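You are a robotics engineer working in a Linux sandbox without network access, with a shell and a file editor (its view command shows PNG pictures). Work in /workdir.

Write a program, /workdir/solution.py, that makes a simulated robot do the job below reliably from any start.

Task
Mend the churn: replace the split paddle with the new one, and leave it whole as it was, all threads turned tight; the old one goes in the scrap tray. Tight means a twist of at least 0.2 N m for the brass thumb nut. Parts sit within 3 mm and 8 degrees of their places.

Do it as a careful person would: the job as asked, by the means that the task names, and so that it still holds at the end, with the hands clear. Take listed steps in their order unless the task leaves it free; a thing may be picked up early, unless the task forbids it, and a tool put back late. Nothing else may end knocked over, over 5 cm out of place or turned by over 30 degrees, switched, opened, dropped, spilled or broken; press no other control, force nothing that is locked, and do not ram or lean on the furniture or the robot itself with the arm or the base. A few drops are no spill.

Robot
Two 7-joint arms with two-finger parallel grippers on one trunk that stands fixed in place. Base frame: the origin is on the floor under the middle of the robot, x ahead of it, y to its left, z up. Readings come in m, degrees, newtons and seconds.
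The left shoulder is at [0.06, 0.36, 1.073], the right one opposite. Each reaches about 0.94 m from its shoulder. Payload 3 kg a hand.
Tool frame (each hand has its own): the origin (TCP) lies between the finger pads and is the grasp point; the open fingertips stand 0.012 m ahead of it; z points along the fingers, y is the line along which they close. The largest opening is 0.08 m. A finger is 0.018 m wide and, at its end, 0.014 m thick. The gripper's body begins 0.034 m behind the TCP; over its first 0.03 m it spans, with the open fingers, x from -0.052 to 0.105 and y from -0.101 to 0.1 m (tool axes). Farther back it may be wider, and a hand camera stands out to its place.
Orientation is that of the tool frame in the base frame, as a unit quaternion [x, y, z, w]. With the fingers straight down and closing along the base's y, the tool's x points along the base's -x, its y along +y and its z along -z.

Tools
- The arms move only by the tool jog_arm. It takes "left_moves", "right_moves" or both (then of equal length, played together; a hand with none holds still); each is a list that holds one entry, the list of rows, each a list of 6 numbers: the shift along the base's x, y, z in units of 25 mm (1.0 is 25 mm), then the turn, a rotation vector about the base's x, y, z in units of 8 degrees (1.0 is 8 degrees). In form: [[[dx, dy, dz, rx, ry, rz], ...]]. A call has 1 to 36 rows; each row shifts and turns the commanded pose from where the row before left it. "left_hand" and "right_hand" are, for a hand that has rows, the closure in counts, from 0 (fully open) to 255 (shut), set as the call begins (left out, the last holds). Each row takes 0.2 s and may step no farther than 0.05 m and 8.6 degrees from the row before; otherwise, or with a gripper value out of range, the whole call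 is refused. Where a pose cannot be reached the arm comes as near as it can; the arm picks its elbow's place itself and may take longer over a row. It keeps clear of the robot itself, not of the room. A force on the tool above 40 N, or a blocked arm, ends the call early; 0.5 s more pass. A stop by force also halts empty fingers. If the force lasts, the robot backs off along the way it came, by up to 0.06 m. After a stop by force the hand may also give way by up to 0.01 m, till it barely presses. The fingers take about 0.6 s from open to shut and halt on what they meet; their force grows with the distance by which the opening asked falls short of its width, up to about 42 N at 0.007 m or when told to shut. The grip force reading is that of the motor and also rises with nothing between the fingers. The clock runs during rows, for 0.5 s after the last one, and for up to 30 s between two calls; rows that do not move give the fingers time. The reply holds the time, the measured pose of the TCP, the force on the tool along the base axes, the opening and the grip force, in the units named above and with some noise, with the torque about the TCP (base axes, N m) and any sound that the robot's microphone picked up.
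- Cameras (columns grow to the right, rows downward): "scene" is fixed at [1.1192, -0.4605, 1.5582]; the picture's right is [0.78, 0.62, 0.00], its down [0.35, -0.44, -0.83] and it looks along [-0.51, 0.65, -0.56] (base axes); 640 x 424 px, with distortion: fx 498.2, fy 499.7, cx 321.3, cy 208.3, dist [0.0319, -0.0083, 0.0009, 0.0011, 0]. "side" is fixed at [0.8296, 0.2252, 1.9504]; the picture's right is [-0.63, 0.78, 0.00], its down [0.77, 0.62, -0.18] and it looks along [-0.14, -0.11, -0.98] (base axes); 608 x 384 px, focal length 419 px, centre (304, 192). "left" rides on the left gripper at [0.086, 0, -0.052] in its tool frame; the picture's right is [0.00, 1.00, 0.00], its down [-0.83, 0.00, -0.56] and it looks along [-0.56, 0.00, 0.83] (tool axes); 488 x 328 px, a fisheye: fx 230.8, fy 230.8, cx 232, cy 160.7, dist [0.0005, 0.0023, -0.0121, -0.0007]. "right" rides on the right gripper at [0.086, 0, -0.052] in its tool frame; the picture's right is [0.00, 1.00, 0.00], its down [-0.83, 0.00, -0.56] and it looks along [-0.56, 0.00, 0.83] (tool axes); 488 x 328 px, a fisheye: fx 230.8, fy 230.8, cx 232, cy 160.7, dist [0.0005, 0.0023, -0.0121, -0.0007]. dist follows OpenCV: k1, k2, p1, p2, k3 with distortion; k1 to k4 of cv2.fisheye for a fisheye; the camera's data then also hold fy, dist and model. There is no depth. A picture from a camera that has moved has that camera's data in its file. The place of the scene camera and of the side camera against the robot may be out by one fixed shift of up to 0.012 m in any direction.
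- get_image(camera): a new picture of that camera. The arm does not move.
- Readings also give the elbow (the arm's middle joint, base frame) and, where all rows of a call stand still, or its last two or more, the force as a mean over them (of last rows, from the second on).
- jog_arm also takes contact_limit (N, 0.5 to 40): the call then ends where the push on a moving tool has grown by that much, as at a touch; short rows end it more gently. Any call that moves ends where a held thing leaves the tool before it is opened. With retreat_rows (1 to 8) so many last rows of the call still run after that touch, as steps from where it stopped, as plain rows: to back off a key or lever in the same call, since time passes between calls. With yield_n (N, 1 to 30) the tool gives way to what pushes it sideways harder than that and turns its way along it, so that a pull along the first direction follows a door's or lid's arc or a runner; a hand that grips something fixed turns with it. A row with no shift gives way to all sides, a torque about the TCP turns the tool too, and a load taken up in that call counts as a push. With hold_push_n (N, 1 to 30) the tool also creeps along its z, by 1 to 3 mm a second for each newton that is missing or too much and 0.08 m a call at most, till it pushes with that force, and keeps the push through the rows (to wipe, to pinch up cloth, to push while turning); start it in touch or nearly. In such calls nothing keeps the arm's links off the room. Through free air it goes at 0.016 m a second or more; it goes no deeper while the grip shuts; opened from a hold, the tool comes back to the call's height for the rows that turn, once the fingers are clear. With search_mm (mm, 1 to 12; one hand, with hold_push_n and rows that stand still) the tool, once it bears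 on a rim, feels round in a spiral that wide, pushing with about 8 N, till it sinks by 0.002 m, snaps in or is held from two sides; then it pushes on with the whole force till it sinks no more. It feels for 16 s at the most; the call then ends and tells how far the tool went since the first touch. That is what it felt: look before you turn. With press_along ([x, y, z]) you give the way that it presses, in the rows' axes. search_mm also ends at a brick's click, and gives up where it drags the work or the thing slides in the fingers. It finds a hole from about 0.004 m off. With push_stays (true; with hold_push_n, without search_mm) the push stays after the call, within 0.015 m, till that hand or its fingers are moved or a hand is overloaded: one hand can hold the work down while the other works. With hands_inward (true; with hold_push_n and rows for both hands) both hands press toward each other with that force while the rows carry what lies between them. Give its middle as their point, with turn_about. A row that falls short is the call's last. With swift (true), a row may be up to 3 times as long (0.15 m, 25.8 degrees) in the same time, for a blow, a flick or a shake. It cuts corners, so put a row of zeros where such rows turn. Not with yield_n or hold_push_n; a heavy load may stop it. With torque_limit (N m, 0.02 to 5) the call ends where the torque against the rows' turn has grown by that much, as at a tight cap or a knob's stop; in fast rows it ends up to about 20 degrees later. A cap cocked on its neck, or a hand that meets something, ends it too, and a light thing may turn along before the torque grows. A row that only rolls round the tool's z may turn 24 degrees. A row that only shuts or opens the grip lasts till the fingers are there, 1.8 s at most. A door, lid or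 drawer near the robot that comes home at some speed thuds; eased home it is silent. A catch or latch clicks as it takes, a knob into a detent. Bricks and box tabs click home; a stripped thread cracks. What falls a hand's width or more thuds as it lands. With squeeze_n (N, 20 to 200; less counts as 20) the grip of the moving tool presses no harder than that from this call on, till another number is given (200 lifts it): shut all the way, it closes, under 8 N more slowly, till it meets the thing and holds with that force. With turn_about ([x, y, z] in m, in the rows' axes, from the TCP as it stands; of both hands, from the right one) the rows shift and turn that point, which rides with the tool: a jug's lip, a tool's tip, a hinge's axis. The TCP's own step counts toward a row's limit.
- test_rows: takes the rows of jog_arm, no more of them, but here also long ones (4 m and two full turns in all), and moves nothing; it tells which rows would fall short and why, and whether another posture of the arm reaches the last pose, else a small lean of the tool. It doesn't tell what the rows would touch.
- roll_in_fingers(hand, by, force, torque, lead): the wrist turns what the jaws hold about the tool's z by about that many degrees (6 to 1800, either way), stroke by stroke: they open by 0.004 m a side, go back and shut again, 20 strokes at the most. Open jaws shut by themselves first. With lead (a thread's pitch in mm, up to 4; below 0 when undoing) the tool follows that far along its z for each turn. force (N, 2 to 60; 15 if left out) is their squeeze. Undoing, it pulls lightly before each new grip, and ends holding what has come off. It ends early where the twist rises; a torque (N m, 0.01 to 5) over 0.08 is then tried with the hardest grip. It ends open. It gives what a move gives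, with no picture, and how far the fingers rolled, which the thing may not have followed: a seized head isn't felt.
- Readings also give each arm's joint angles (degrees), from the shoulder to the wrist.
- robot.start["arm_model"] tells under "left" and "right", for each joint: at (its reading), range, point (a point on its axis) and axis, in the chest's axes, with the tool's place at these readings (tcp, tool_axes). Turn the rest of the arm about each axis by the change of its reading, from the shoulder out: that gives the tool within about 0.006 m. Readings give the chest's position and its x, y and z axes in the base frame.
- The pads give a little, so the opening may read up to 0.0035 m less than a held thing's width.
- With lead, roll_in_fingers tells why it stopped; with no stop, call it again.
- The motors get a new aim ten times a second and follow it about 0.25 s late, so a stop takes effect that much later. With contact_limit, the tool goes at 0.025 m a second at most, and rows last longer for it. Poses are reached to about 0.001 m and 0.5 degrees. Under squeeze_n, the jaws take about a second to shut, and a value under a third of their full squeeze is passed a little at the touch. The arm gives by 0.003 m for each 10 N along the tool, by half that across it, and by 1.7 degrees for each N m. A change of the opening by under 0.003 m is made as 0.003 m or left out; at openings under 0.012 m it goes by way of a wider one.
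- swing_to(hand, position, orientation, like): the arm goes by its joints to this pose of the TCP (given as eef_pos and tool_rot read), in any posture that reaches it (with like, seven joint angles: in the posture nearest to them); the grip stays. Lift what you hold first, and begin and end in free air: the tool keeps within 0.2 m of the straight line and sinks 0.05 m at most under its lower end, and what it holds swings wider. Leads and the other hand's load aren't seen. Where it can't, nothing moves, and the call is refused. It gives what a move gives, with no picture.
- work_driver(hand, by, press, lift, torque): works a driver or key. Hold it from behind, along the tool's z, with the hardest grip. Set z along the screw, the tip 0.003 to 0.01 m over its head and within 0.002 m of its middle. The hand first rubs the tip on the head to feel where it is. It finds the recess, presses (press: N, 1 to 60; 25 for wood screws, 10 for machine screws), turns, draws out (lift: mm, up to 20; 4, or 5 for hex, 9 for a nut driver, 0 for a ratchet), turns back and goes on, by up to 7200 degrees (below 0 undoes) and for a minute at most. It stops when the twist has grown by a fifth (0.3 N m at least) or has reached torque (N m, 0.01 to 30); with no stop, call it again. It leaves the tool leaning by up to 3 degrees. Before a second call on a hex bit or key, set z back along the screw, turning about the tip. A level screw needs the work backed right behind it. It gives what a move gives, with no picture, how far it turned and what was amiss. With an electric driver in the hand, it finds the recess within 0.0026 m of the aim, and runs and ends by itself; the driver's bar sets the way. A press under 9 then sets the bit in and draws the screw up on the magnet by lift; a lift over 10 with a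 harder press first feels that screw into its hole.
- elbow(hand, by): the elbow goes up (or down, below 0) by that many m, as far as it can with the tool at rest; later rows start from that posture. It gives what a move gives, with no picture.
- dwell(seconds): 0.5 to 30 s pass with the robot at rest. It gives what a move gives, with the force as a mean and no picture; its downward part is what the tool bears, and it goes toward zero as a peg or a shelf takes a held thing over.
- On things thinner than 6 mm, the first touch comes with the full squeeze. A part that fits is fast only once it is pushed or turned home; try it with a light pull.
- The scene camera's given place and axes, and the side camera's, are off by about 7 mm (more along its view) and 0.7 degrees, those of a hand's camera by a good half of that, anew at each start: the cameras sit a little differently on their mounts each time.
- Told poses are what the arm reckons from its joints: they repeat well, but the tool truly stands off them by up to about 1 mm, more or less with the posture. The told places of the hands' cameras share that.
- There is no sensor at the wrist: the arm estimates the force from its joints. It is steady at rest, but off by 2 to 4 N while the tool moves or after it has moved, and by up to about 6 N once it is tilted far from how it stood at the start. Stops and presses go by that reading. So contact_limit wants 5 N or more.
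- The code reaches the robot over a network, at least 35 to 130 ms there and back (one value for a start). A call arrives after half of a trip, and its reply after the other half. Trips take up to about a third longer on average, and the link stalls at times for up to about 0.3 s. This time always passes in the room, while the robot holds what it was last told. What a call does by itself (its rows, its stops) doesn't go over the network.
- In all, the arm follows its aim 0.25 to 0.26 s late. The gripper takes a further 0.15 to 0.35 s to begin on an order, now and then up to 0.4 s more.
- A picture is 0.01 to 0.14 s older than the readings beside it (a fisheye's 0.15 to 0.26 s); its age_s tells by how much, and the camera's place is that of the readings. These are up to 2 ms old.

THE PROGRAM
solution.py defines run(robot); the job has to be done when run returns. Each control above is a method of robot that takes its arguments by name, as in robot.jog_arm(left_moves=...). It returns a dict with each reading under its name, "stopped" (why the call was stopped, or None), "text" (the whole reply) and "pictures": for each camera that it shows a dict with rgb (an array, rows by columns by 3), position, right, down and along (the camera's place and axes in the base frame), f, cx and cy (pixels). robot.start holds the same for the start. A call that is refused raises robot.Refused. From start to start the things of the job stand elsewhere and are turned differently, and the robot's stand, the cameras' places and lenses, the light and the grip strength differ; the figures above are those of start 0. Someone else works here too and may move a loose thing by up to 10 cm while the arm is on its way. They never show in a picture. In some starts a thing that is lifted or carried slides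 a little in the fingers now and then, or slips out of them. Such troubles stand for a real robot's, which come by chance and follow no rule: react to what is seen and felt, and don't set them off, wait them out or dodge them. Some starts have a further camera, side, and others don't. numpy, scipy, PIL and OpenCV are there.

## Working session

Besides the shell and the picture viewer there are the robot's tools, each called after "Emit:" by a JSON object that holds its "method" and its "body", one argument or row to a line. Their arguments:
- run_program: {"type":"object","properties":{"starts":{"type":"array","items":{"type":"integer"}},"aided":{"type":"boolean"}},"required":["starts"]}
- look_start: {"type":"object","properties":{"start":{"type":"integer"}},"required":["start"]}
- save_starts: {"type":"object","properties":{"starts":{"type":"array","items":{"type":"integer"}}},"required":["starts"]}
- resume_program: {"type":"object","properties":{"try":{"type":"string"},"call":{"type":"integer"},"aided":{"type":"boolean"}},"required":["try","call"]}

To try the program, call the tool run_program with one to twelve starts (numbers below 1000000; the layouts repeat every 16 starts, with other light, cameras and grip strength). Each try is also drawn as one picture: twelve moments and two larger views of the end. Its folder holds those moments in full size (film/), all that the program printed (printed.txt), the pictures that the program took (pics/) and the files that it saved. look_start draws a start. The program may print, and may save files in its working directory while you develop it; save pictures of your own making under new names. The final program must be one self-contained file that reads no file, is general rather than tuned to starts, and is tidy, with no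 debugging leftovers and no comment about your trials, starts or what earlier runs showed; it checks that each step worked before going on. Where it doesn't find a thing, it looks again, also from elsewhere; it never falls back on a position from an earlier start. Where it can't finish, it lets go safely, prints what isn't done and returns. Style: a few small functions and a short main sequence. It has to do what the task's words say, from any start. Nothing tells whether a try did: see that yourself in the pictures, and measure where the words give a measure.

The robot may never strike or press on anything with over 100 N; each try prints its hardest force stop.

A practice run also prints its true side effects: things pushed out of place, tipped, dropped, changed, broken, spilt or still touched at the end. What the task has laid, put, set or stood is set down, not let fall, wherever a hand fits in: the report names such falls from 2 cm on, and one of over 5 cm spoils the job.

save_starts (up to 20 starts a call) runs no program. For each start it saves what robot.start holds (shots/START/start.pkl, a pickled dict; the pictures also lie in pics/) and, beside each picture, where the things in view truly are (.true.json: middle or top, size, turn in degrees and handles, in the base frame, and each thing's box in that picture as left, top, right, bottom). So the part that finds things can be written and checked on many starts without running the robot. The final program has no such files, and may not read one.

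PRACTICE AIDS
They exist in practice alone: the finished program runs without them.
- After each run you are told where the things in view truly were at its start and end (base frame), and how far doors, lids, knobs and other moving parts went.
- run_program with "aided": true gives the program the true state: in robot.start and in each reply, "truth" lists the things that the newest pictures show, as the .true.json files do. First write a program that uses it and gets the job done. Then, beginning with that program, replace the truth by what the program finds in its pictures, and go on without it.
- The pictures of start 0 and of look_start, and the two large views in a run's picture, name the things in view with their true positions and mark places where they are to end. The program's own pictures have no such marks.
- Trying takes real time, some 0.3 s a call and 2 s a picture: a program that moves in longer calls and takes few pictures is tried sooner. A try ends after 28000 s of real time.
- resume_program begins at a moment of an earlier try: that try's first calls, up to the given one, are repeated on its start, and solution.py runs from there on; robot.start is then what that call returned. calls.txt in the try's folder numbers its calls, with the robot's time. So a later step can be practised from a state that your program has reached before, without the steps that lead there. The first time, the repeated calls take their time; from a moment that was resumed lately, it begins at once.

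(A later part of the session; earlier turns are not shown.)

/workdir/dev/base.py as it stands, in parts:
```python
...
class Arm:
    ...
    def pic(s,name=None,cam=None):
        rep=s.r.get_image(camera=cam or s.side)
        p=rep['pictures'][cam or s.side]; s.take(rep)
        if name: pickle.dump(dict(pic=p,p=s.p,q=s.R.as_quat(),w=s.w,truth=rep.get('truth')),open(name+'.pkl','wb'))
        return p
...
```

View /workdir/view/a.png

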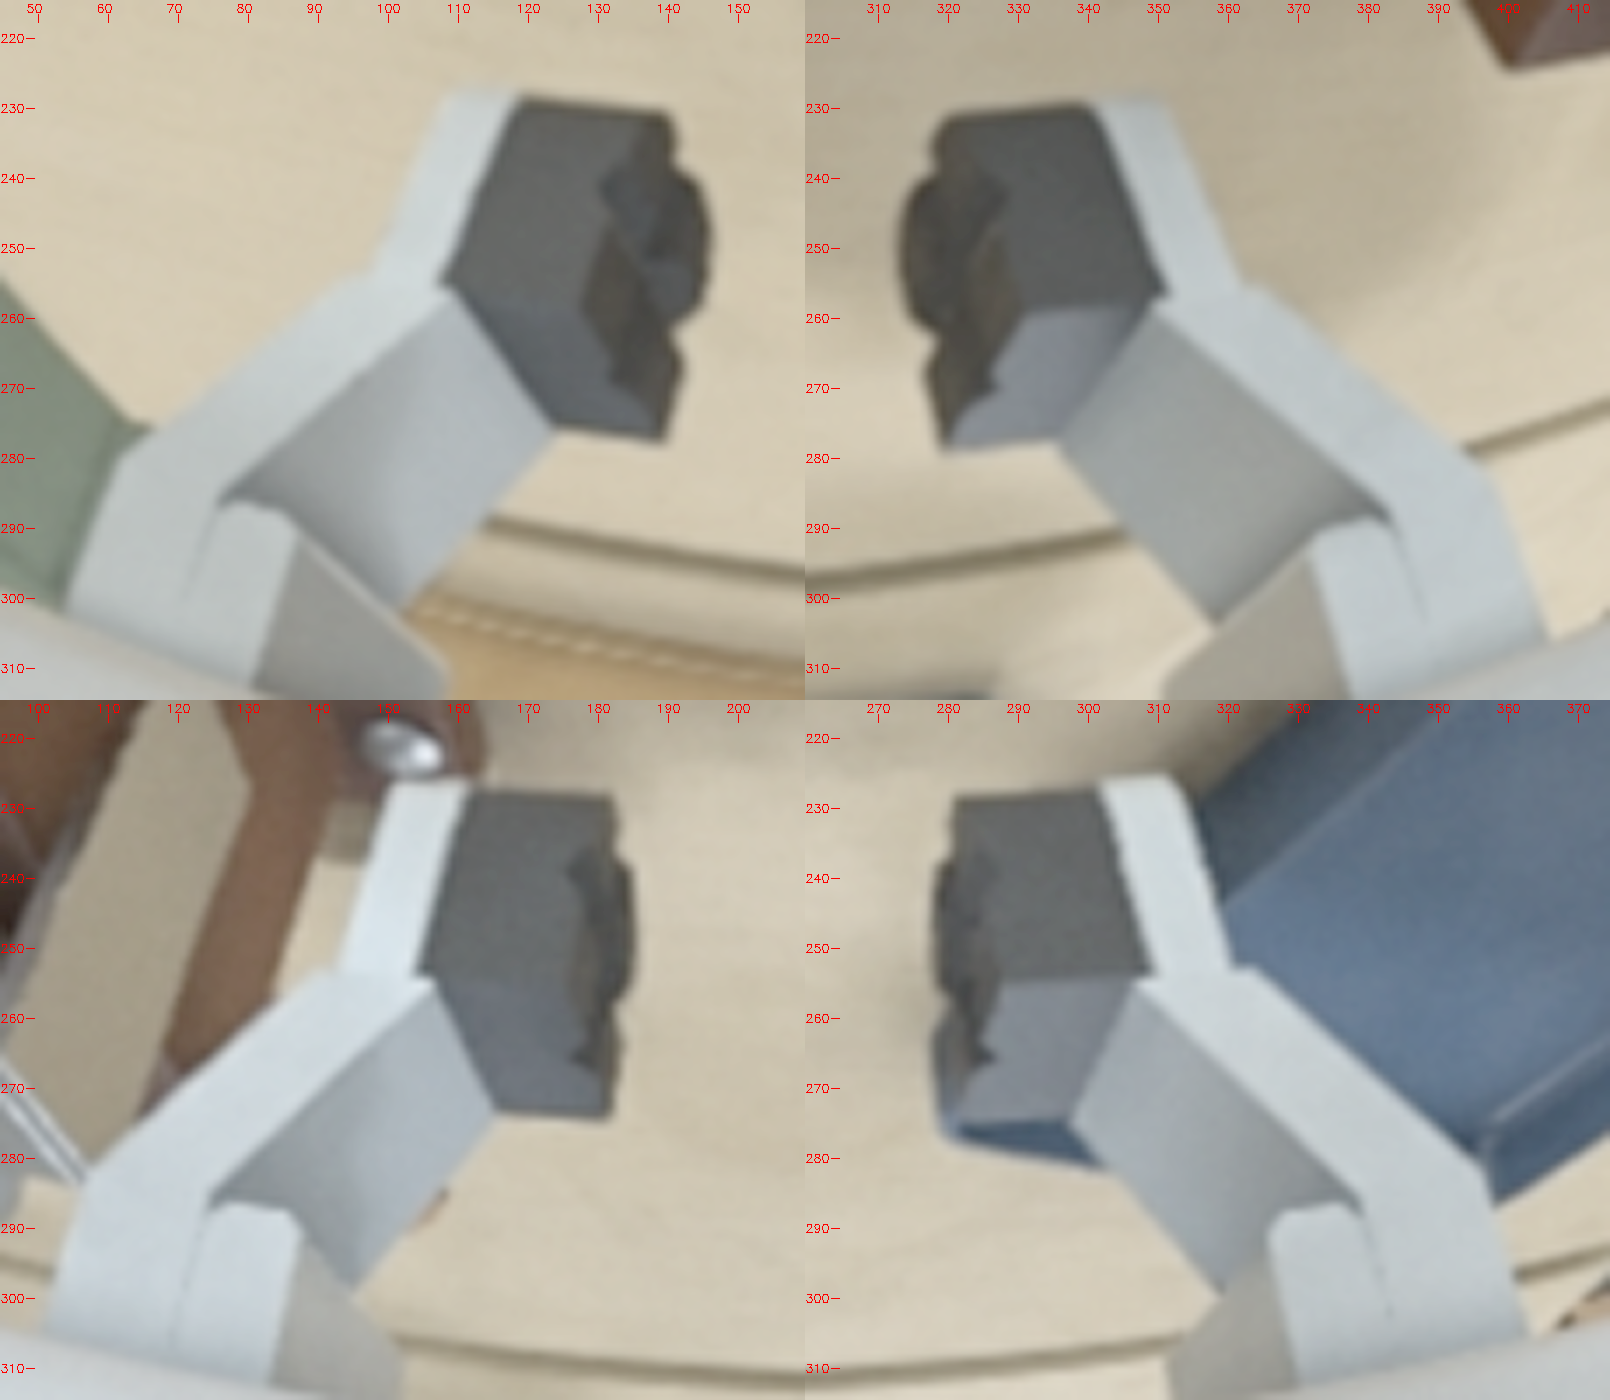

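```bash
cd /workdir; cat > dev/vis0.py <<'E'
"""Measuring version of the fitter: dimensions are parameters (mm)."""
import numpy as np, cv2, pickle, json
from scipy.spatial.transform import Rotation as Rot
np.set_printoptions(precision=4, suppress=True, linewidth=160)
class View:
    def __init__(s,pic):
        s.pic=pic; s.eye0=np.array(pic['position']); s.ax0=np.array([pic['right'],pic['down'],pic['along']])
        s.img=cv2.GaussianBlur(pic['rgb'].astype(np.float32),(0,0),0.6)
    def cam(s,m):
        return s.eye0+m[3:]@s.ax0, Rot.from_rotvec(m[:3]).as_matrix()@s.ax0
    def project(s,P,m):
        eye,ax=s.cam(m); c=(P-eye)@ax.T; p=s.pic
        r=np.hypot(c[...,0],c[...,1])+1e-12; t=np.arctan2(r,c[...,2]); k=p['dist']; t2=t*t
        d=t*(1+t2*(k[0]+t2*(k[1]+t2*(k[2]+t2*k[3]))))/r
        return np.stack([p['cx']+p['f']*c[...,0]*d,p['cy']+p['fy']*c[...,1]*d],-1)
    def ray(s,u,m):
        p=s.pic; K=np.array([[p['f'],0,p['cx']],[0,p['fy'],p['cy']],[0,0,1]])
        n=cv2.fisheye.undistortPoints(np.array(u,float).reshape(-1,1,2),K,np.array(p['dist'],float)).reshape(-1,2)
        eye,ax=s.cam(m); return eye,np.c_[n,np.ones(len(n))]@ax
    def at_z(s,u,z,m):
        e,d=s.ray(u,m); return e+d*((z-e[2])/d[:,2])[:,None]
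def line(a,b,n):
    a,b=np.array(a,float),np.array(b,float); t=((np.arange(n)+.5)/n*.84+.08)[:,None]
    return np.hstack([a+(b-a)*t,np.tile((b-a)/np.linalg.norm(b-a),(n,1))])
def ring(r,z,n):
    a=np.arange(n)*2*np.pi/n; c,s=np.cos(a),np.sin(a)
    return np.c_[r*c,r*s,0*a+z,-s,c,0*a]
def quad(E):
    return np.vstack([np.hstack([E[:,:3]@M.T,E[:,3:]@M.T]) for M in [Rot.from_euler('z',90*k,degrees=True).as_matrix() for k in range(4)]])
def mirror(E): return np.vstack([E,E*[1,-1,1,1,-1,1]])
def paddle(D):
    a,h,t,R,b,c,H=D['hub'],D['hole'],D['vt'],D['vr'],D['vb'],D['vc'],D['H']; T=H-D['vtop']
    E=[line((a,t,H),(a,a,H),4),line((a,a,0),(a,a,H),10),line((a,t,0),(a,a,0),4),line((h,0,H),(h,h,H),3),
       line((a,t,T),(R-c,t,T),9),line((a,t,b),(R-c,t,b),9),line((R,t,b+c),(R,t,T-c),8)]
    an=np.radians([20,45,70]); 
    E.append(np.c_[R-c+c*np.cos(an),0*an+t,T-c+c*np.sin(an),-np.sin(an),0*an,np.cos(an)])
    E.append(np.c_[R-c+c*np.cos(an),0*an+t,b+c-c*np.sin(an),np.sin(an),0*an,np.cos(an)])
    return quad(mirror(np.vstack(E)))
def in_paddle(P,D):
    u=np.abs(P[...,:2]); lo,hi=u.min(-1),u.max(-1); z=P[...,2]; e=.25; c=D['vc']
    dz=np.maximum(np.abs(z-(D['H']+D['vb'])/2)-((D['H']-D['vb'])/2-c),0); dr=np.maximum(hi-(D['vr']-c),0)
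    return (hi>D['hole']+e)&(((hi<D['hub']-e)&(z>e)&(z<D['H']-e))|((lo<D['vt']-e)&(np.hypot(dz,dr)<c-e)))
def nut(D):
    return np.vstack([ring(D['nr'],D['nH'],32),ring(D['nh'],D['nH'],16),ring(D['nr'],D['nk'],32),ring(D['nc'],0,24)])
def in_nut(P,D):
    r=np.hypot(P[...,0],P[...,1]); z=P[...,2]
    return (z>.3)&(z<D['nH']-.3)&(r>D['nh']+.3)&(r<np.where(z>D['nk']+.3,D['nr'],D['nc'])-.3)
def lid(D):
    x,y0,y1,z=D['cw'],D['c0'],D['c1'],D['cz']; bx,by,bz=D['bx'],D['by'],D['bz']
    return np.vstack([ring(D['lr'],D['lz'],72),ring(D['li'],D['lz'],72),ring(D['lr'],D['lb'],72),
      mirror(np.vstack([line((x,y0,z),(x,y1,z),5),line((-x,y0,z),(-x,y1,z),5),line((-x,y1,z),(x,y1,z),6),line((-x,y0,z),(x,y0,z),6),
      line((-bx,0,bz),(-bx,by,bz),12),line((bx,0,bz),(bx,by,bz),12),line((-bx,by,bz),(bx,by,bz),16)]))])
def in_lid(P,D):
    x,y,z=np.abs(P[...,0]),np.abs(P[...,1]),P[...,2]; r=np.hypot(x,y)
    return ((r<D['lr']-.3)&(z<D['lz']-.3)&(z>D['lb']+.3)&((r>D['li']+.3)|(z<D['lb']+3)))|((x<D['cw']-.3)&(y>D['c0']+.3)&(y<D['c1']-.3)&(z<D['cz']-.3)&(z>D['cz']-3))|((x<D['ux'])&(y>D['u0'])&(y<D['u1'])&(z<D['lb']))
def pads(D,w):
    x,y,f,b=D['px'],w/2+D['py'],D['pf'],D['pb']; y2=w/2+D['py2']
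    return mirror(np.vstack([line((x,w/2+1,f),(x,y,f),8),line((x,y,b+2),(x,y,f),12),line((-x,w/2+1,b),(-x,y2,b),7),line((-x,y2,b),(x,y2,b),10)]))
def in_hand(P,w):
    x,y,z=P[...,0],np.abs(P[...,1])-w/2,P[...,2]; out=np.clip(-8-z,0,14)
    return ((np.abs(x)<10)&(z<13)&(z>-36)&(y>out*.8-.5-np.where(z<-20,8,0))&(y<15.5+out))|((z<-32)&(z>-100)&(np.abs(x)<32))
def place(E,p,R): return np.hstack([R.apply(E[:,:3])*1e-3+p,R.apply(E[:,3:])])
STEPS=np.r_[0.0008,0.0015,np.arange(0.003,0.16,0.002)]
def visible(W,eye,solids):
    d=eye-W[:,:3]; L=np.linalg.norm(d,axis=1,keepdims=True)
    Q=W[:,None,:3]+(d/L)[:,None]*np.minimum(STEPS[None],L-.02)[...,None]
    ok=np.ones(len(W),bool)
    for f,p,R in solids: ok&=~f((Q-p)@R.as_matrix()*1e3).any(1)
    return ok
def match(v,W,m,rng):
    u=v.project(W[:,:3],m); t=v.project(W[:,:3]+W[:,3:]*1e-4,m)-u; t/=np.linalg.norm(t,axis=1,keepdims=True)+1e-12
    n=np.c_[-t[:,1],t[:,0]]; s=np.arange(-rng-1,rng+1.01,.5)
    prof=0
    for k in(-1,0,1):
        g=(u[:,None]+n[:,None]*s[None,:,None]+k*t[:,None]).astype(np.float32)
        prof=prof+cv2.remap(v.img,g[...,0],g[...,1],cv2.INTER_CUBIC,borderMode=cv2.BORDER_REPLICATE)/3
    G=np.linalg.norm(prof[:,2:]-prof[:,:-2],axis=2); s=s[1:-1]
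    a,b,c=G[:,:-2],G[:,1:-1],G[:,2:]; pk=(b>a)&(b>=c)&(b>4)
    off=s[1:-1]+.5*.5*(a-c)/np.minimum(a-2*b+c,-1e-6)
    sc=np.where(pk,b/(b+12)*np.exp(-.5*(off/(rng*.6))**2),0); i=sc.argmax(1); k=np.arange(len(u))
    wt=np.where(pk[k,i],b[k,i]/(b[k,i]+12),0)*((u[:,0]>2)&(u[:,0]<485)&(u[:,1]>2)&(u[:,1]<325))
    return u+n*np.where(pk[k,i],off[k,i],0)[:,None],n,wt
def fit(build,x0,sig,rngs=(6,4,3,2,2,1.5,1.5),verbose=True):
    """build(x,vis) -> list of (view,W,mount[,solids])"""
    x=np.array(x0,float); x0=x.copy(); sig=np.array(sig,float)
    for rng in rngs:
        B=build(x); M=[]
        for v,W,m,sol in B:
            ok=visible(W,v.cam(m)[0],sol); q,n,wt=match(v,W,m,rng); M.append((q,n,wt*ok))
        def res(x): return np.concatenate([((v.project(W[:,:3],m)-q)*n).sum(1) for (v,W,m,_),(q,n,wt) in zip(build(x),M)])
        wt=np.concatenate([m[2] for m in M]); r=res(x)
        J=np.stack([(res(x+np.eye(len(x))[i]*sig[i]*1e-3)-r)/1e-3 for i in range(len(x))],1)
        d=np.zeros(len(x))
        for it in range(6):
            w=wt/(1+((r+J@d)/(rng*.3))**2)/.6**2
            A=J.T@(J*w[:,None])+np.eye(len(x)); d=-np.linalg.solve(A,J.T@(w*r)+(x-x0)/sig)
        x=x+d*sig
    r=r+J@d
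    if verbose: print('n',(wt>0).sum(),'inl',((wt>0)&(np.abs(r)<.7)).sum(),'med',np.median(np.abs(r[wt>0])).round(3))
    return x,np.sqrt(np.diag(np.linalg.inv(A)))*sig
def draw(B,sc=3,box=(60,30,420,320)):
    ims={}
    for v,W,m,sol in B:
        if id(v) not in ims: ims[id(v)]=cv2.resize(v.pic['rgb'][:,:,::-1],None,fx=sc,fy=sc,interpolation=cv2.INTER_CUBIC)
        ok=visible(W,v.cam(m)[0],sol)
        for u in v.project(W[ok,:3],m): cv2.circle(ims[id(v)],tuple(((u+.5)*sc*16-8).astype(int)),16,(0,255,0),-1,shift=4)
    return [i[int(box[1]*sc):int(box[3]*sc),int(box[0]*sc):int(box[2]*sc)] for i in ims.values()]
def grid(ims,cols,f):
    ims=list(ims)
    while len(ims)%cols: ims.append(ims[0]*0)
    cv2.imwrite(f,np.vstack([np.hstack(ims[i:i+cols]) for i in range(0,len(ims),cols)]))
D0=dict(hub=13,hole=5.5,vt=3.2,vr=43,vb=4,vc=8,H=44,vtop=0,nr=14,nH=18,nh=4,nk=6,nc=10,lr=52,li=49,lz=80,lb=66,cw=12,c0=47,c1=62,cz=83,bx=55,by=75,bz=10,ux=35,u0=35,u1=58,px=9,py=9.5,pf=12,pb=-8,py2=8.5)
E
cat > dev/m1.py <<'E'
import sys; sys.path.insert(0,'dev')
from vis0 import *
def load(f):
    d=pickle.load(open(f,'rb'))
    v=View(d[0]); v.p,v.R,v.w=d[1],Rot.from_quat(d[2]),d[3]; return v
V=[load(f'runs/002_start0/c{i}.pkl') for i in range(5)]
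D=dict(D0)
for v in V[:1]: print(v.R.inv().apply(v.eye0-v.p), v.R.inv().apply(v.ax0))
def bp(x): return [(v,place(pads(D,v.w*1e3),v.p,v.R),x,[]) for v in V[:3]]
m,s=fit(bp,np.zeros(6),[.007]*3+[.004]*3,(10,8,6,4,3,2,2)); print(m,s)
I=Rot.identity(); c=np.array([.73,.05,.86])
def b(x,D=D):
    m=x[:6]; o=[]
    for v in V:
        sol=[(lambda P:in_paddle(P,D),c+[0,0,.104],I),(lambda P:in_nut(P,D),c+[0,0,.148],I),(lambda P:in_lid(P,D),c,I),(lambda P,v=v:in_hand(P,v.w*1e3),v.p,v.R)]
        o+=[(v,np.vstack([place(paddle(D),c+[0,0,.104],I),place(nut(D),c+[0,0,.148],I),place(lid(D),c,I)]),m,sol),(v,place(pads(D,v.w*1e3),v.p,v.R),m,[])]
    return o
ims=draw(b(m),2.5,(90,30,380,290))
grid([ims[0],ims[1],ims[3],ims[4]],2,'view/a.png')
E
python3 dev/m1.py
```

```text
[ 0.0861  0.0008 -0.0524] [[ 0.0002  1.     -0.0016]
 [-0.8262 -0.0007 -0.5633]
 [-0.5633  0.0016  0.8262]]
n 183 inl 130 med 0.444
[-0.0008  0.0023 -0.0016 -0.0004  0.0003 -0.0067] [0.0061 0.0054 0.0029 0.0008 0.0006 0.0003]
```

View /workdir/view/a.png

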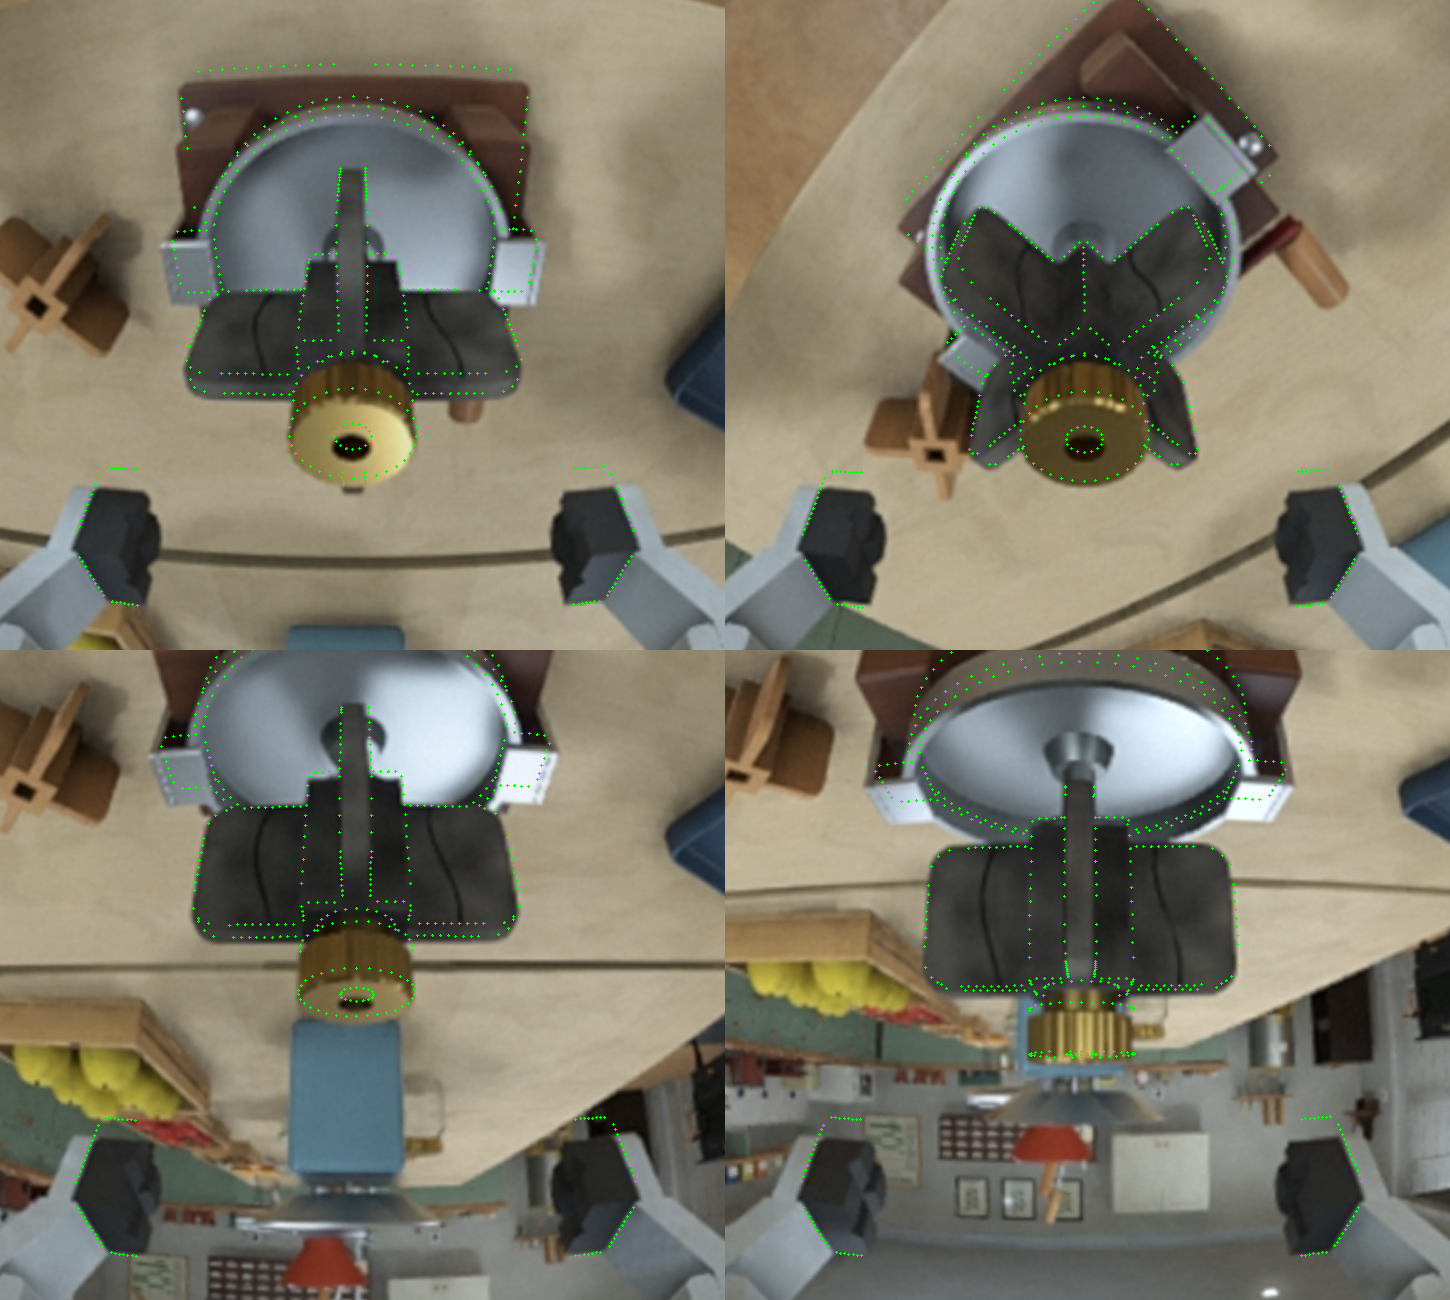

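```bash
cd /workdir; cat > dev/m2.py <<'E'
import sys,glob; sys.path.insert(0,'dev')
from vis0 import *
def load(f):
    d=pickle.load(open(f,'rb'))
    v=View(d[0]); v.p,v.R,v.w=d[1],Rot.from_quat(d[2]),d[3]; return v
for f in sorted(glob.glob('runs/00[245]_start0/*.pkl')):
    v=load(f); print(f,v.R.inv().apply(v.eye0-v.p), v.R.inv().apply(v.ax0)[2],v.w)
V=[load(f'runs/002_start0/c{i}.pkl') for i in range(5)]
D=dict(D0,lz=87,lb=73,cz=89,bx=50,pf=8,lr=52,li=49,c1=63,nk=7)
I=Rot.identity()
def mk(keys,D):
  def b(x):
    m=x[:6]; c=np.array([.73,.05,.86])+x[6:9]; o=[]; E=dict(D,**dict(zip(keys,x[9:])))
    for v in V:
        sol=[(lambda P:in_paddle(P,E),c+[0,0,.104],I),(lambda P:in_nut(P,E),c+[0,0,.148],I),(lambda P:in_lid(P,E),c,I),(lambda P,v=v:in_hand(P,v.w*1e3),v.p,v.R)]
        o+=[(v,np.vstack([place(paddle(E),c+[0,0,.104],I),place(nut(E),c+[0,0,.148],I),place(lid(E),c,I)]),m,sol),(v,place(pads(E,v.w*1e3),v.p,v.R),m,[])]
    return o
  return b
x,s=fit(mk([],D),[0,0,0,0,0,-.005,0,0,0],[.007]*3+[.004]*3+[.0005]*3,(6,5,4,3,2,2)); print(x,s)
keys='hub vt vr vb vc nr nh nk lr li lz lb cw c0 c1 cz bx by px py pf pb py2'.split()
b=mk(keys,D)
x,s=fit(b,np.r_[x,[D[k] for k in keys]],[.007]*3+[.004]*3+[.0005]*3+[2]*len(keys),(4,3,3,2,2,1.5,1.5)); print(x[:9],s[:9]); print({k:(round(float(a),2),round(float(e),2)) for k,a,e in zip(keys,x[9:],s[9:])})
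ims=draw(b(x),2.5,(90,30,380,290))
grid([ims[0],ims[1],ims[3],ims[4]],2,'view/a.png')
E
python3 dev/m2.py
```

```text
runs/002_start0/c0.pkl [ 0.0861  0.0008 -0.0524] [-0.5633  0.0016  0.8262] 0.08
runs/002_start0/c1.pkl [ 0.0868  0.0011 -0.0523] [-0.5631  0.0004  0.8264] 0.08
runs/002_start0/c2.pkl [ 0.0852  0.0001 -0.0524] [-0.5625 -0.0012  0.8269] 0.08
runs/002_start0/c3.pkl [ 0.0857  0.001  -0.052 ] [-0.5625 -0.0008  0.8268] 0.08
runs/002_start0/c4.pkl [ 0.0855  0.0008 -0.0521] [-0.5619 -0.0004  0.8272] 0.08
runs/002_start0/n0.pkl [ 0.0873 -0.0005 -0.0521] [-0.5633  0.0005  0.8262] 0.08
runs/002_start0/n1.pkl [ 0.0871 -0.0009 -0.0518] [-0.5629  0.0013  0.8265] 0.08
runs/002_start0/n2.pkl [ 0.0862 -0.0007 -0.0526] [-0.5609  0.0003  0.8279] 0.08
runs/004_start0/b0.pkl [ 0.0858 -0.0004 -0.0525] [-0.5626 -0.0005  0.8268] 0.0268
runs/004_start0/b1.pkl [ 0.0854 -0.0004 -0.0522] [-0.5626 -0.0006  0.8268] 0.0268
runs/004_start0/b2.pkl [ 0.0859  0.0009 -0.0525] [-0.5639 -0.0001  0.8259] 0.0268
runs/004_start0/b3.pkl [ 0.0861  0.0007 -0.0521] [-0.5631 -0.0006  0.8264] 0.0268
runs/005_start0/grip.pkl [ 0.086   0.001  -0.0523] [-0.5638  0.0002  0.8259] 0.006
runs/005_start0/lifted.pkl [ 0.0858  0.0006 -0.0525] [-0.5634  0.0005  0.8262] 0.006
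runs/005_start0/lifted2.pkl [ 0.086   0.0007 -0.0523] [-0.5628  0.0008  0.8267] 0.006
runs/005_start0/nut_table.pkl [ 0.0858  0.0001 -0.0522] [-0.5623  0.0002  0.8269] 0.0458
runs/005_start0/pre.pkl [ 0.086   0.0009 -0.0524] [-0.5638  0.0004  0.8259] 0.0288
n 2580 inl 1642 med 0.515
[ 0.0072 -0.0031 -0.0042 -0.0004 -0.0011 -0.0062  0.0007  0.0006  0.0014] [0.0006 0.0006 0.0005 0.0001 0.0001 0.     0.     0.     0.    ]
n 2506 inl 2008 med 0.289
[ 0.0002 -0.0011 -0.002   0.0002 -0.0002 -0.0055  0.0008  0.0008  0.0016] [0.0012 0.0006 0.0004 0.0001 0.0002 0.0002 0.     0.     0.0001]
{'hub': (12.87, 0.05), 'vt': (2.75, 0.03), 'vr': (42.84, 0.1), 'vb': (0.67, 0.13), 'vc': (8.18, 0.23), 'nr': (13.46, 0.07), 'nh': (4.01, 0.07), 'nk': (5.88, 0.12), 'lr': (52.17, 0.1), 'li': (48.91, 0.1), 'lz': (86.09, 0.12), 'lb': (71.96, 0.19), 'cw': (12.34, 0.09), 'c0': (46.25, 0.12), 'c1': (63.1, 0.15), 'cz': (88.71, 0.15), 'bx': (50.11, 0.15), 'by': (75.1, 0.13), 'px': (8.04, 1.25), 'py': (9.06, 0.78), 'pf': (8.47, 1.01), 'pb': (-7.37, 0.65), 'py2': (8.43, 0.63)}
```

View /workdir/view/a.png

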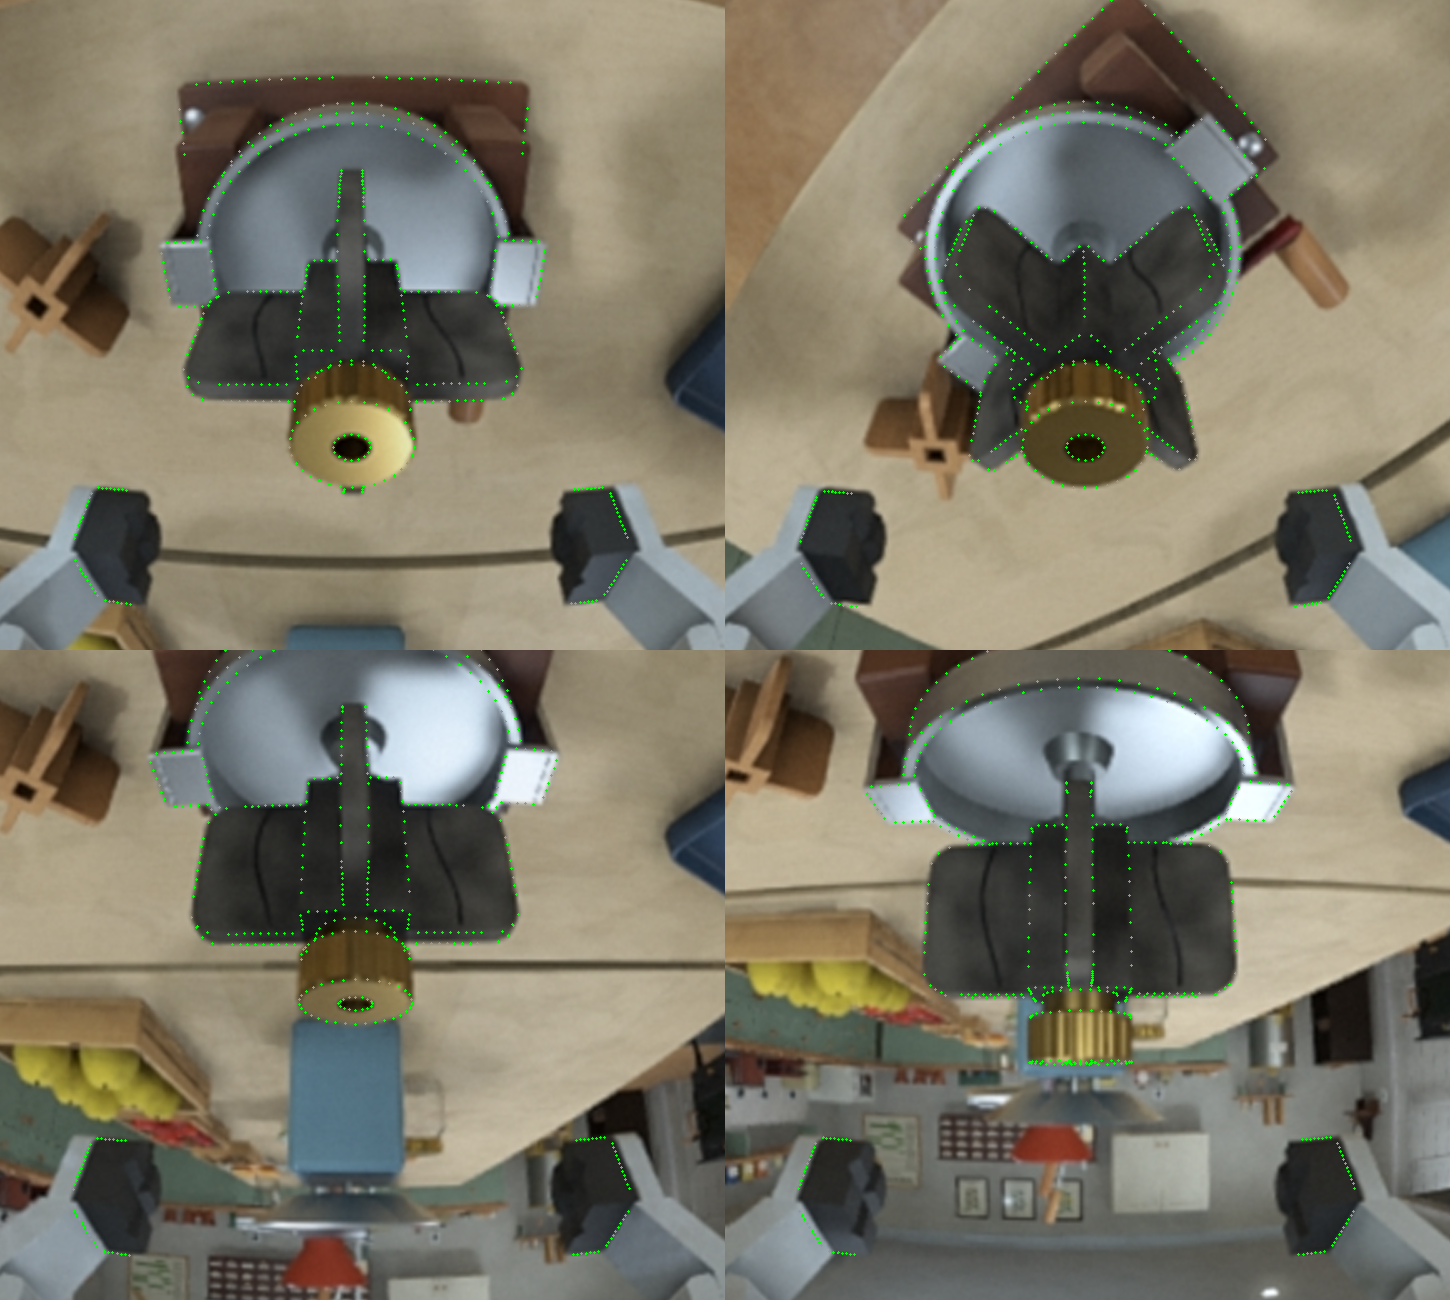

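```bash
cd /workdir; cat > dev/m3.py <<'E'
import sys,glob; sys.path.insert(0,'dev')
from vis0 import *
a=np.radians(34.28)
AX=np.array([[0,1,0],[-np.cos(a),0,-np.sin(a)],[-np.sin(a),0,np.cos(a)]])
def load(f,mode):
    d=pickle.load(open(f,'rb'))
    v=View(d[0]); v.p,v.R,v.w=d[1],Rot.from_quat(d[2]),d[3]
    if mode=='C': v.R=Rot.from_matrix(v.ax0.T@AX)
    if mode!='A':
        v.eye0=v.p+v.R.apply([.086,0,-.0523]); v.ax0=v.R.apply(AX)
    return v
I=Rot.identity()
for mode in 'ABC':
  V=[load(f'runs/002_start0/c{i}.pkl',mode) for i in range(5)]
  D=dict(D0,lz=86,lb=72,cz=88.7,bx=50,pf=8.5,lr=52,li=49,c1=63,c0=46,nk=6,vb=0,vt=3,px=8,py=9,pb=-7.4,py2=8.4)
  def mk(keys,D):
   def b(x):
    m=x[:6]; c=np.array([.73,.05,.86])+x[6:9]; o=[]; E=dict(D,**dict(zip(keys,x[9:])))
    for v in V:
        sol=[(lambda P:in_paddle(P,E),c+[0,0,.104],I),(lambda P:in_nut(P,E),c+[0,0,.148],I),(lambda P:in_lid(P,E),c,I),(lambda P,v=v:in_hand(P,v.w*1e3),v.p,v.R)]
        o+=[(v,np.vstack([place(paddle(E),c+[0,0,.104],I),place(nut(E),c+[0,0,.148],I),place(lid(E),c,I)]),m,sol)]
    return o
   return b
  x,s=fit(mk([],D),[0,0,0,0,0,-.005,0,0,0],[.007]*3+[.004]*3+[.002]*3,(6,5,4,3,2,2,1.5)); print(mode,x,s)
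  keys='hub vt vr vb vc nr nh nk lr li lz lb cw c0 c1 cz bx by'.split()
  b=mk(keys,D)
  x,s=fit(b,np.r_[x,[D[k] for k in keys]],[.007]*3+[.004]*3+[.002]*3+[1]*len(keys),(3,2,2,1.5,1.5)); print(x[:9],s[:9]); print({k:round(float(a),2) for k,a,e in zip(keys,x[9:],s[9:])})
E
python3 dev/m3.py
```

```text
n 2187 inl 1704 med 0.365
A [ 0.0015  0.0006 -0.0016  0.0006 -0.0004 -0.0056  0.0009  0.0009  0.0016] [0.0008 0.0007 0.0005 0.0001 0.0002 0.0001 0.     0.     0.0001]
n 2183 inl 1837 med 0.241
[-0.0007  0.0002 -0.0014  0.0006 -0.     -0.0056  0.0008  0.001   0.0016] [0.0012 0.0006 0.0005 0.0001 0.0002 0.0002 0.     0.     0.0001]
{'hub': 12.87, 'vt': 2.76, 'vr': 42.84, 'vb': 0.68, 'vc': 8.08, 'nr': 13.64, 'nh': 3.99, 'nk': 6.1, 'lr': 52.21, 'li': 48.96, 'lz': 86.08, 'lb': 71.89, 'cw': 12.35, 'c0': 46.27, 'c1': 63.14, 'cz': 88.67, 'bx': 50.21, 'by': 75.16}
n 2186 inl 1731 med 0.37
B [ 0.0018  0.0009 -0.0025  0.0004 -0.0014 -0.0056  0.0001 -0.0002  0.0009] [0.0008 0.0007 0.0005 0.0001 0.0002 0.0001 0.     0.     0.0001]
n 2189 inl 1852 med 0.228
[-0.0009  0.0003 -0.0024  0.0003 -0.0009 -0.0056  0.0001 -0.0002  0.0009] [0.0012 0.0006 0.0005 0.0001 0.0002 0.0002 0.     0.     0.0001]
{'hub': 12.88, 'vt': 2.77, 'vr': 42.86, 'vb': 0.7, 'vc': 8.06, 'nr': 13.72, 'nh': 4.01, 'nk': 6.12, 'lr': 52.23, 'li': 48.97, 'lz': 86.05, 'lb': 71.96, 'cw': 12.37, 'c0': 46.24, 'c1': 63.18, 'cz': 88.65, 'bx': 50.39, 'by': 75.15}
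n 2188 inl 1737 med 0.364
C [ 0.0022  0.0009 -0.0015  0.0003 -0.0014 -0.0054  0.0002 -0.0002  0.0008] [0.0008 0.0007 0.0005 0.0001 0.0002 0.0001 0.     0.     0.0001]
n 2182 inl 1847 med 0.23
[-0.0005  0.0002 -0.0014  0.0002 -0.001  -0.0055  0.0002 -0.0002  0.0007] [0.0012 0.0006 0.0005 0.0001 0.0002 0.0002 0.     0.     0.0001]
{'hub': 12.89, 'vt': 2.77, 'vr': 42.89, 'vb': 0.7, 'vc': 8.07, 'nr': 13.81, 'nh': 4.01, 'nk': 6.23, 'lr': 52.26, 'li': 48.99, 'lz': 86.04, 'lb': 71.92, 'cw': 12.37, 'c0': 46.28, 'c1': 63.21, 'cz': 88.62, 'bx': 50.36, 'by': 75.23}
```

```bash
cd /workdir
cat > dev/m4.py <<'E'
import sys,glob; sys.path.insert(0,'dev')
from vis0 import *
for i in range(0,16,2):
    s=pickle.load(open(f'shots/{i}/start.pkl','rb'))
    for side in('left','right'):
        p=s['pictures'][side]; R=Rot.from_quat(s[side+'_tool_rot'])
        print(i,side,R.inv().apply(p['position']-s[side+'_eef_pos']),R.inv().apply(p['along']),R.inv().apply(p['right']),p['cx'],p['cy'],p['dist'])
def load(f):
    d=pickle.load(open(f,'rb')); return View(d[0])
m=np.array([0,0,0,.0006,0,-.0056])
def tri(obs):
    A=0;b=0
    for f,u in obs:
        e,d=load(f).ray([u],m); d=d[0]/np.linalg.norm(d[0]); M=np.eye(3)-np.outer(d,d); A=A+M; b=b+M@e
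    return np.linalg.solve(A,b)-[.73,.05,.86]
print('handle tip',tri([('runs/002_start0/c0.pkl',(276,195)),('runs/002_start0/c1.pkl',(333,149)),('runs/004_start0/b1.pkl',(155,170))]))
E
python3 dev/m4.py; python3 - <<'E'
import sys; sys.path.insert(0,'/workdir/dev')
from vis0 import *
ims=[]
for i in (0,3,8,12):
    s=pickle.load(open(f'/workdir/shots/{i}/start.pkl','rb')); p=s['pictures']['side']
    X,Y=np.meshgrid(np.arange(.4,1.2,.002),np.arange(-.5,.9,.002),indexing='ij')
    c=(np.stack([X,Y,0*X+.86],-1)-p['position'])@np.array([p['right'],p['down'],p['along']]).T
    im=cv2.remap(p['rgb'][:,:,::-1],(p['cx']+p['f']*c[...,0]/c[...,2]).astype('f'),(p['cy']+p['f']*c[...,1]/c[...,2]).astype('f'),1)
    for x in np.arange(.4,1.2,.1): cv2.line(im,(0,int((x-.4)/.002+.5)),(15,int((x-.4)/.002+.5)),(0,0,255)); cv2.putText(im,'%.1f'%x,(16,int((x-.4)/.002)+4),0,.4,(0,0,255))
    for y in np.arange(-.5,.9,.1): cv2.line(im,(int((y+.5)/.002+.5),0),(int((y+.5)/.002+.5),15),(0,0,255)); cv2.putText(im,'%.1f'%y,(int((y+.5)/.002)-10,26),0,.4,(0,0,255))
    ims.append(im)
grid(ims,2,'/workdir/view/a.png')
E
```

```text
0 left [ 0.0856  0.0006 -0.0527] [-0.5622  0.0003  0.8269] [ 0.0002  1.     -0.0003] 232.0 160.7 [ 0.0005  0.0023 -0.0121 -0.0007]
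0 right [ 0.0871 -0.0004 -0.0525] [-0.5633  0.0008  0.8262] [-0.0009  1.     -0.0016] 232.0 160.7 [ 0.0005  0.0023 -0.0121 -0.0007]
2 left [ 0.0866 -0.0012 -0.0525] [-0.5619  0.0012  0.8272] [ 0.0006  1.     -0.0011] 232.0 160.7 [ 0.0005  0.0023 -0.0121 -0.0007]
2 right [ 0.086   0.0008 -0.0528] [-0.5608  0.0015  0.828 ] [ 0.0013  1.     -0.0009] 232.0 160.7 [ 0.0005  0.0023 -0.0121 -0.0007]
4 left [ 0.0874  0.0008 -0.0524] [-0.5645 -0.0011  0.8255] [-0.0004  1.      0.0011] 232.0 160.7 [ 0.0005  0.0023 -0.0121 -0.0007]
4 right [ 0.0858 -0.0012 -0.0525] [-0.563  -0.0005  0.8265] [-0.0005  1.      0.0003] 232.0 160.7 [ 0.0005  0.0023 -0.0121 -0.0007]
6 left [ 0.0857 -0.0007 -0.0525] [-0.564   0.0015  0.8258] [ 0.0017  1.     -0.0006] 232.0 160.7 [ 0.0005  0.0023 -0.0121 -0.0007]
6 right [ 0.0869  0.0005 -0.0522] [-0.5639  0.0008  0.8258] [ 0.0014  1.     -0.0001] 232.0 160.7 [ 0.0005  0.0023 -0.0121 -0.0007]
8 left [ 0.0855 -0.0009 -0.0529] [-0.5625  0.0001  0.8267] [0.0002 1.     0.0001] 232.0 160.7 [ 0.0005  0.0023 -0.0121 -0.0007]
8 right [ 0.0869  0.001  -0.0525] [-0.5619 -0.0003  0.8272] [-0.0001  1.      0.0003] 232.0 160.7 [ 0.0005  0.0023 -0.0121 -0.0007]
10 left [ 0.0864  0.001  -0.0523] [-0.562  -0.0006  0.8271] [-0.0012  1.     -0.0001] 232.0 160.7 [ 0.0005  0.0023 -0.0121 -0.0007]
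10 right [ 0.0862 -0.0011 -0.0525] [-0.5611  0.0008  0.8277] [-0.0004  1.     -0.0012] 232.0 160.7 [ 0.0005  0.0023 -0.0121 -0.0007]
12 left [ 0.0859  0.0012 -0.0524] [-0.5609 -0.0007  0.8279] [-0.0005  1.      0.0005] 232.0 160.7 [ 0.0005  0.0023 -0.0121 -0.0007]
12 right [ 0.0869 -0.0005 -0.0523] [-0.5609  0.0001  0.8278] [ 0.      1.     -0.0002] 232.0 160.7 [ 0.0005  0.0023 -0.0121 -0.0007]
14 left [ 0.086  -0.0012 -0.0524] [-0.5612  0.0009  0.8277] [ 0.0008  1.     -0.0007] 232.0 160.7 [ 0.0005  0.0023 -0.0121 -0.0007]
14 right [ 0.0854  0.0009 -0.0507] [-0.5625  0.0007  0.8268] [ 0.0007  1.     -0.0002] 232.0 160.7 [ 0.0005  0.0023 -0.0121 -0.0007]
handle tip [0.1057 0.056  0.0449]
```

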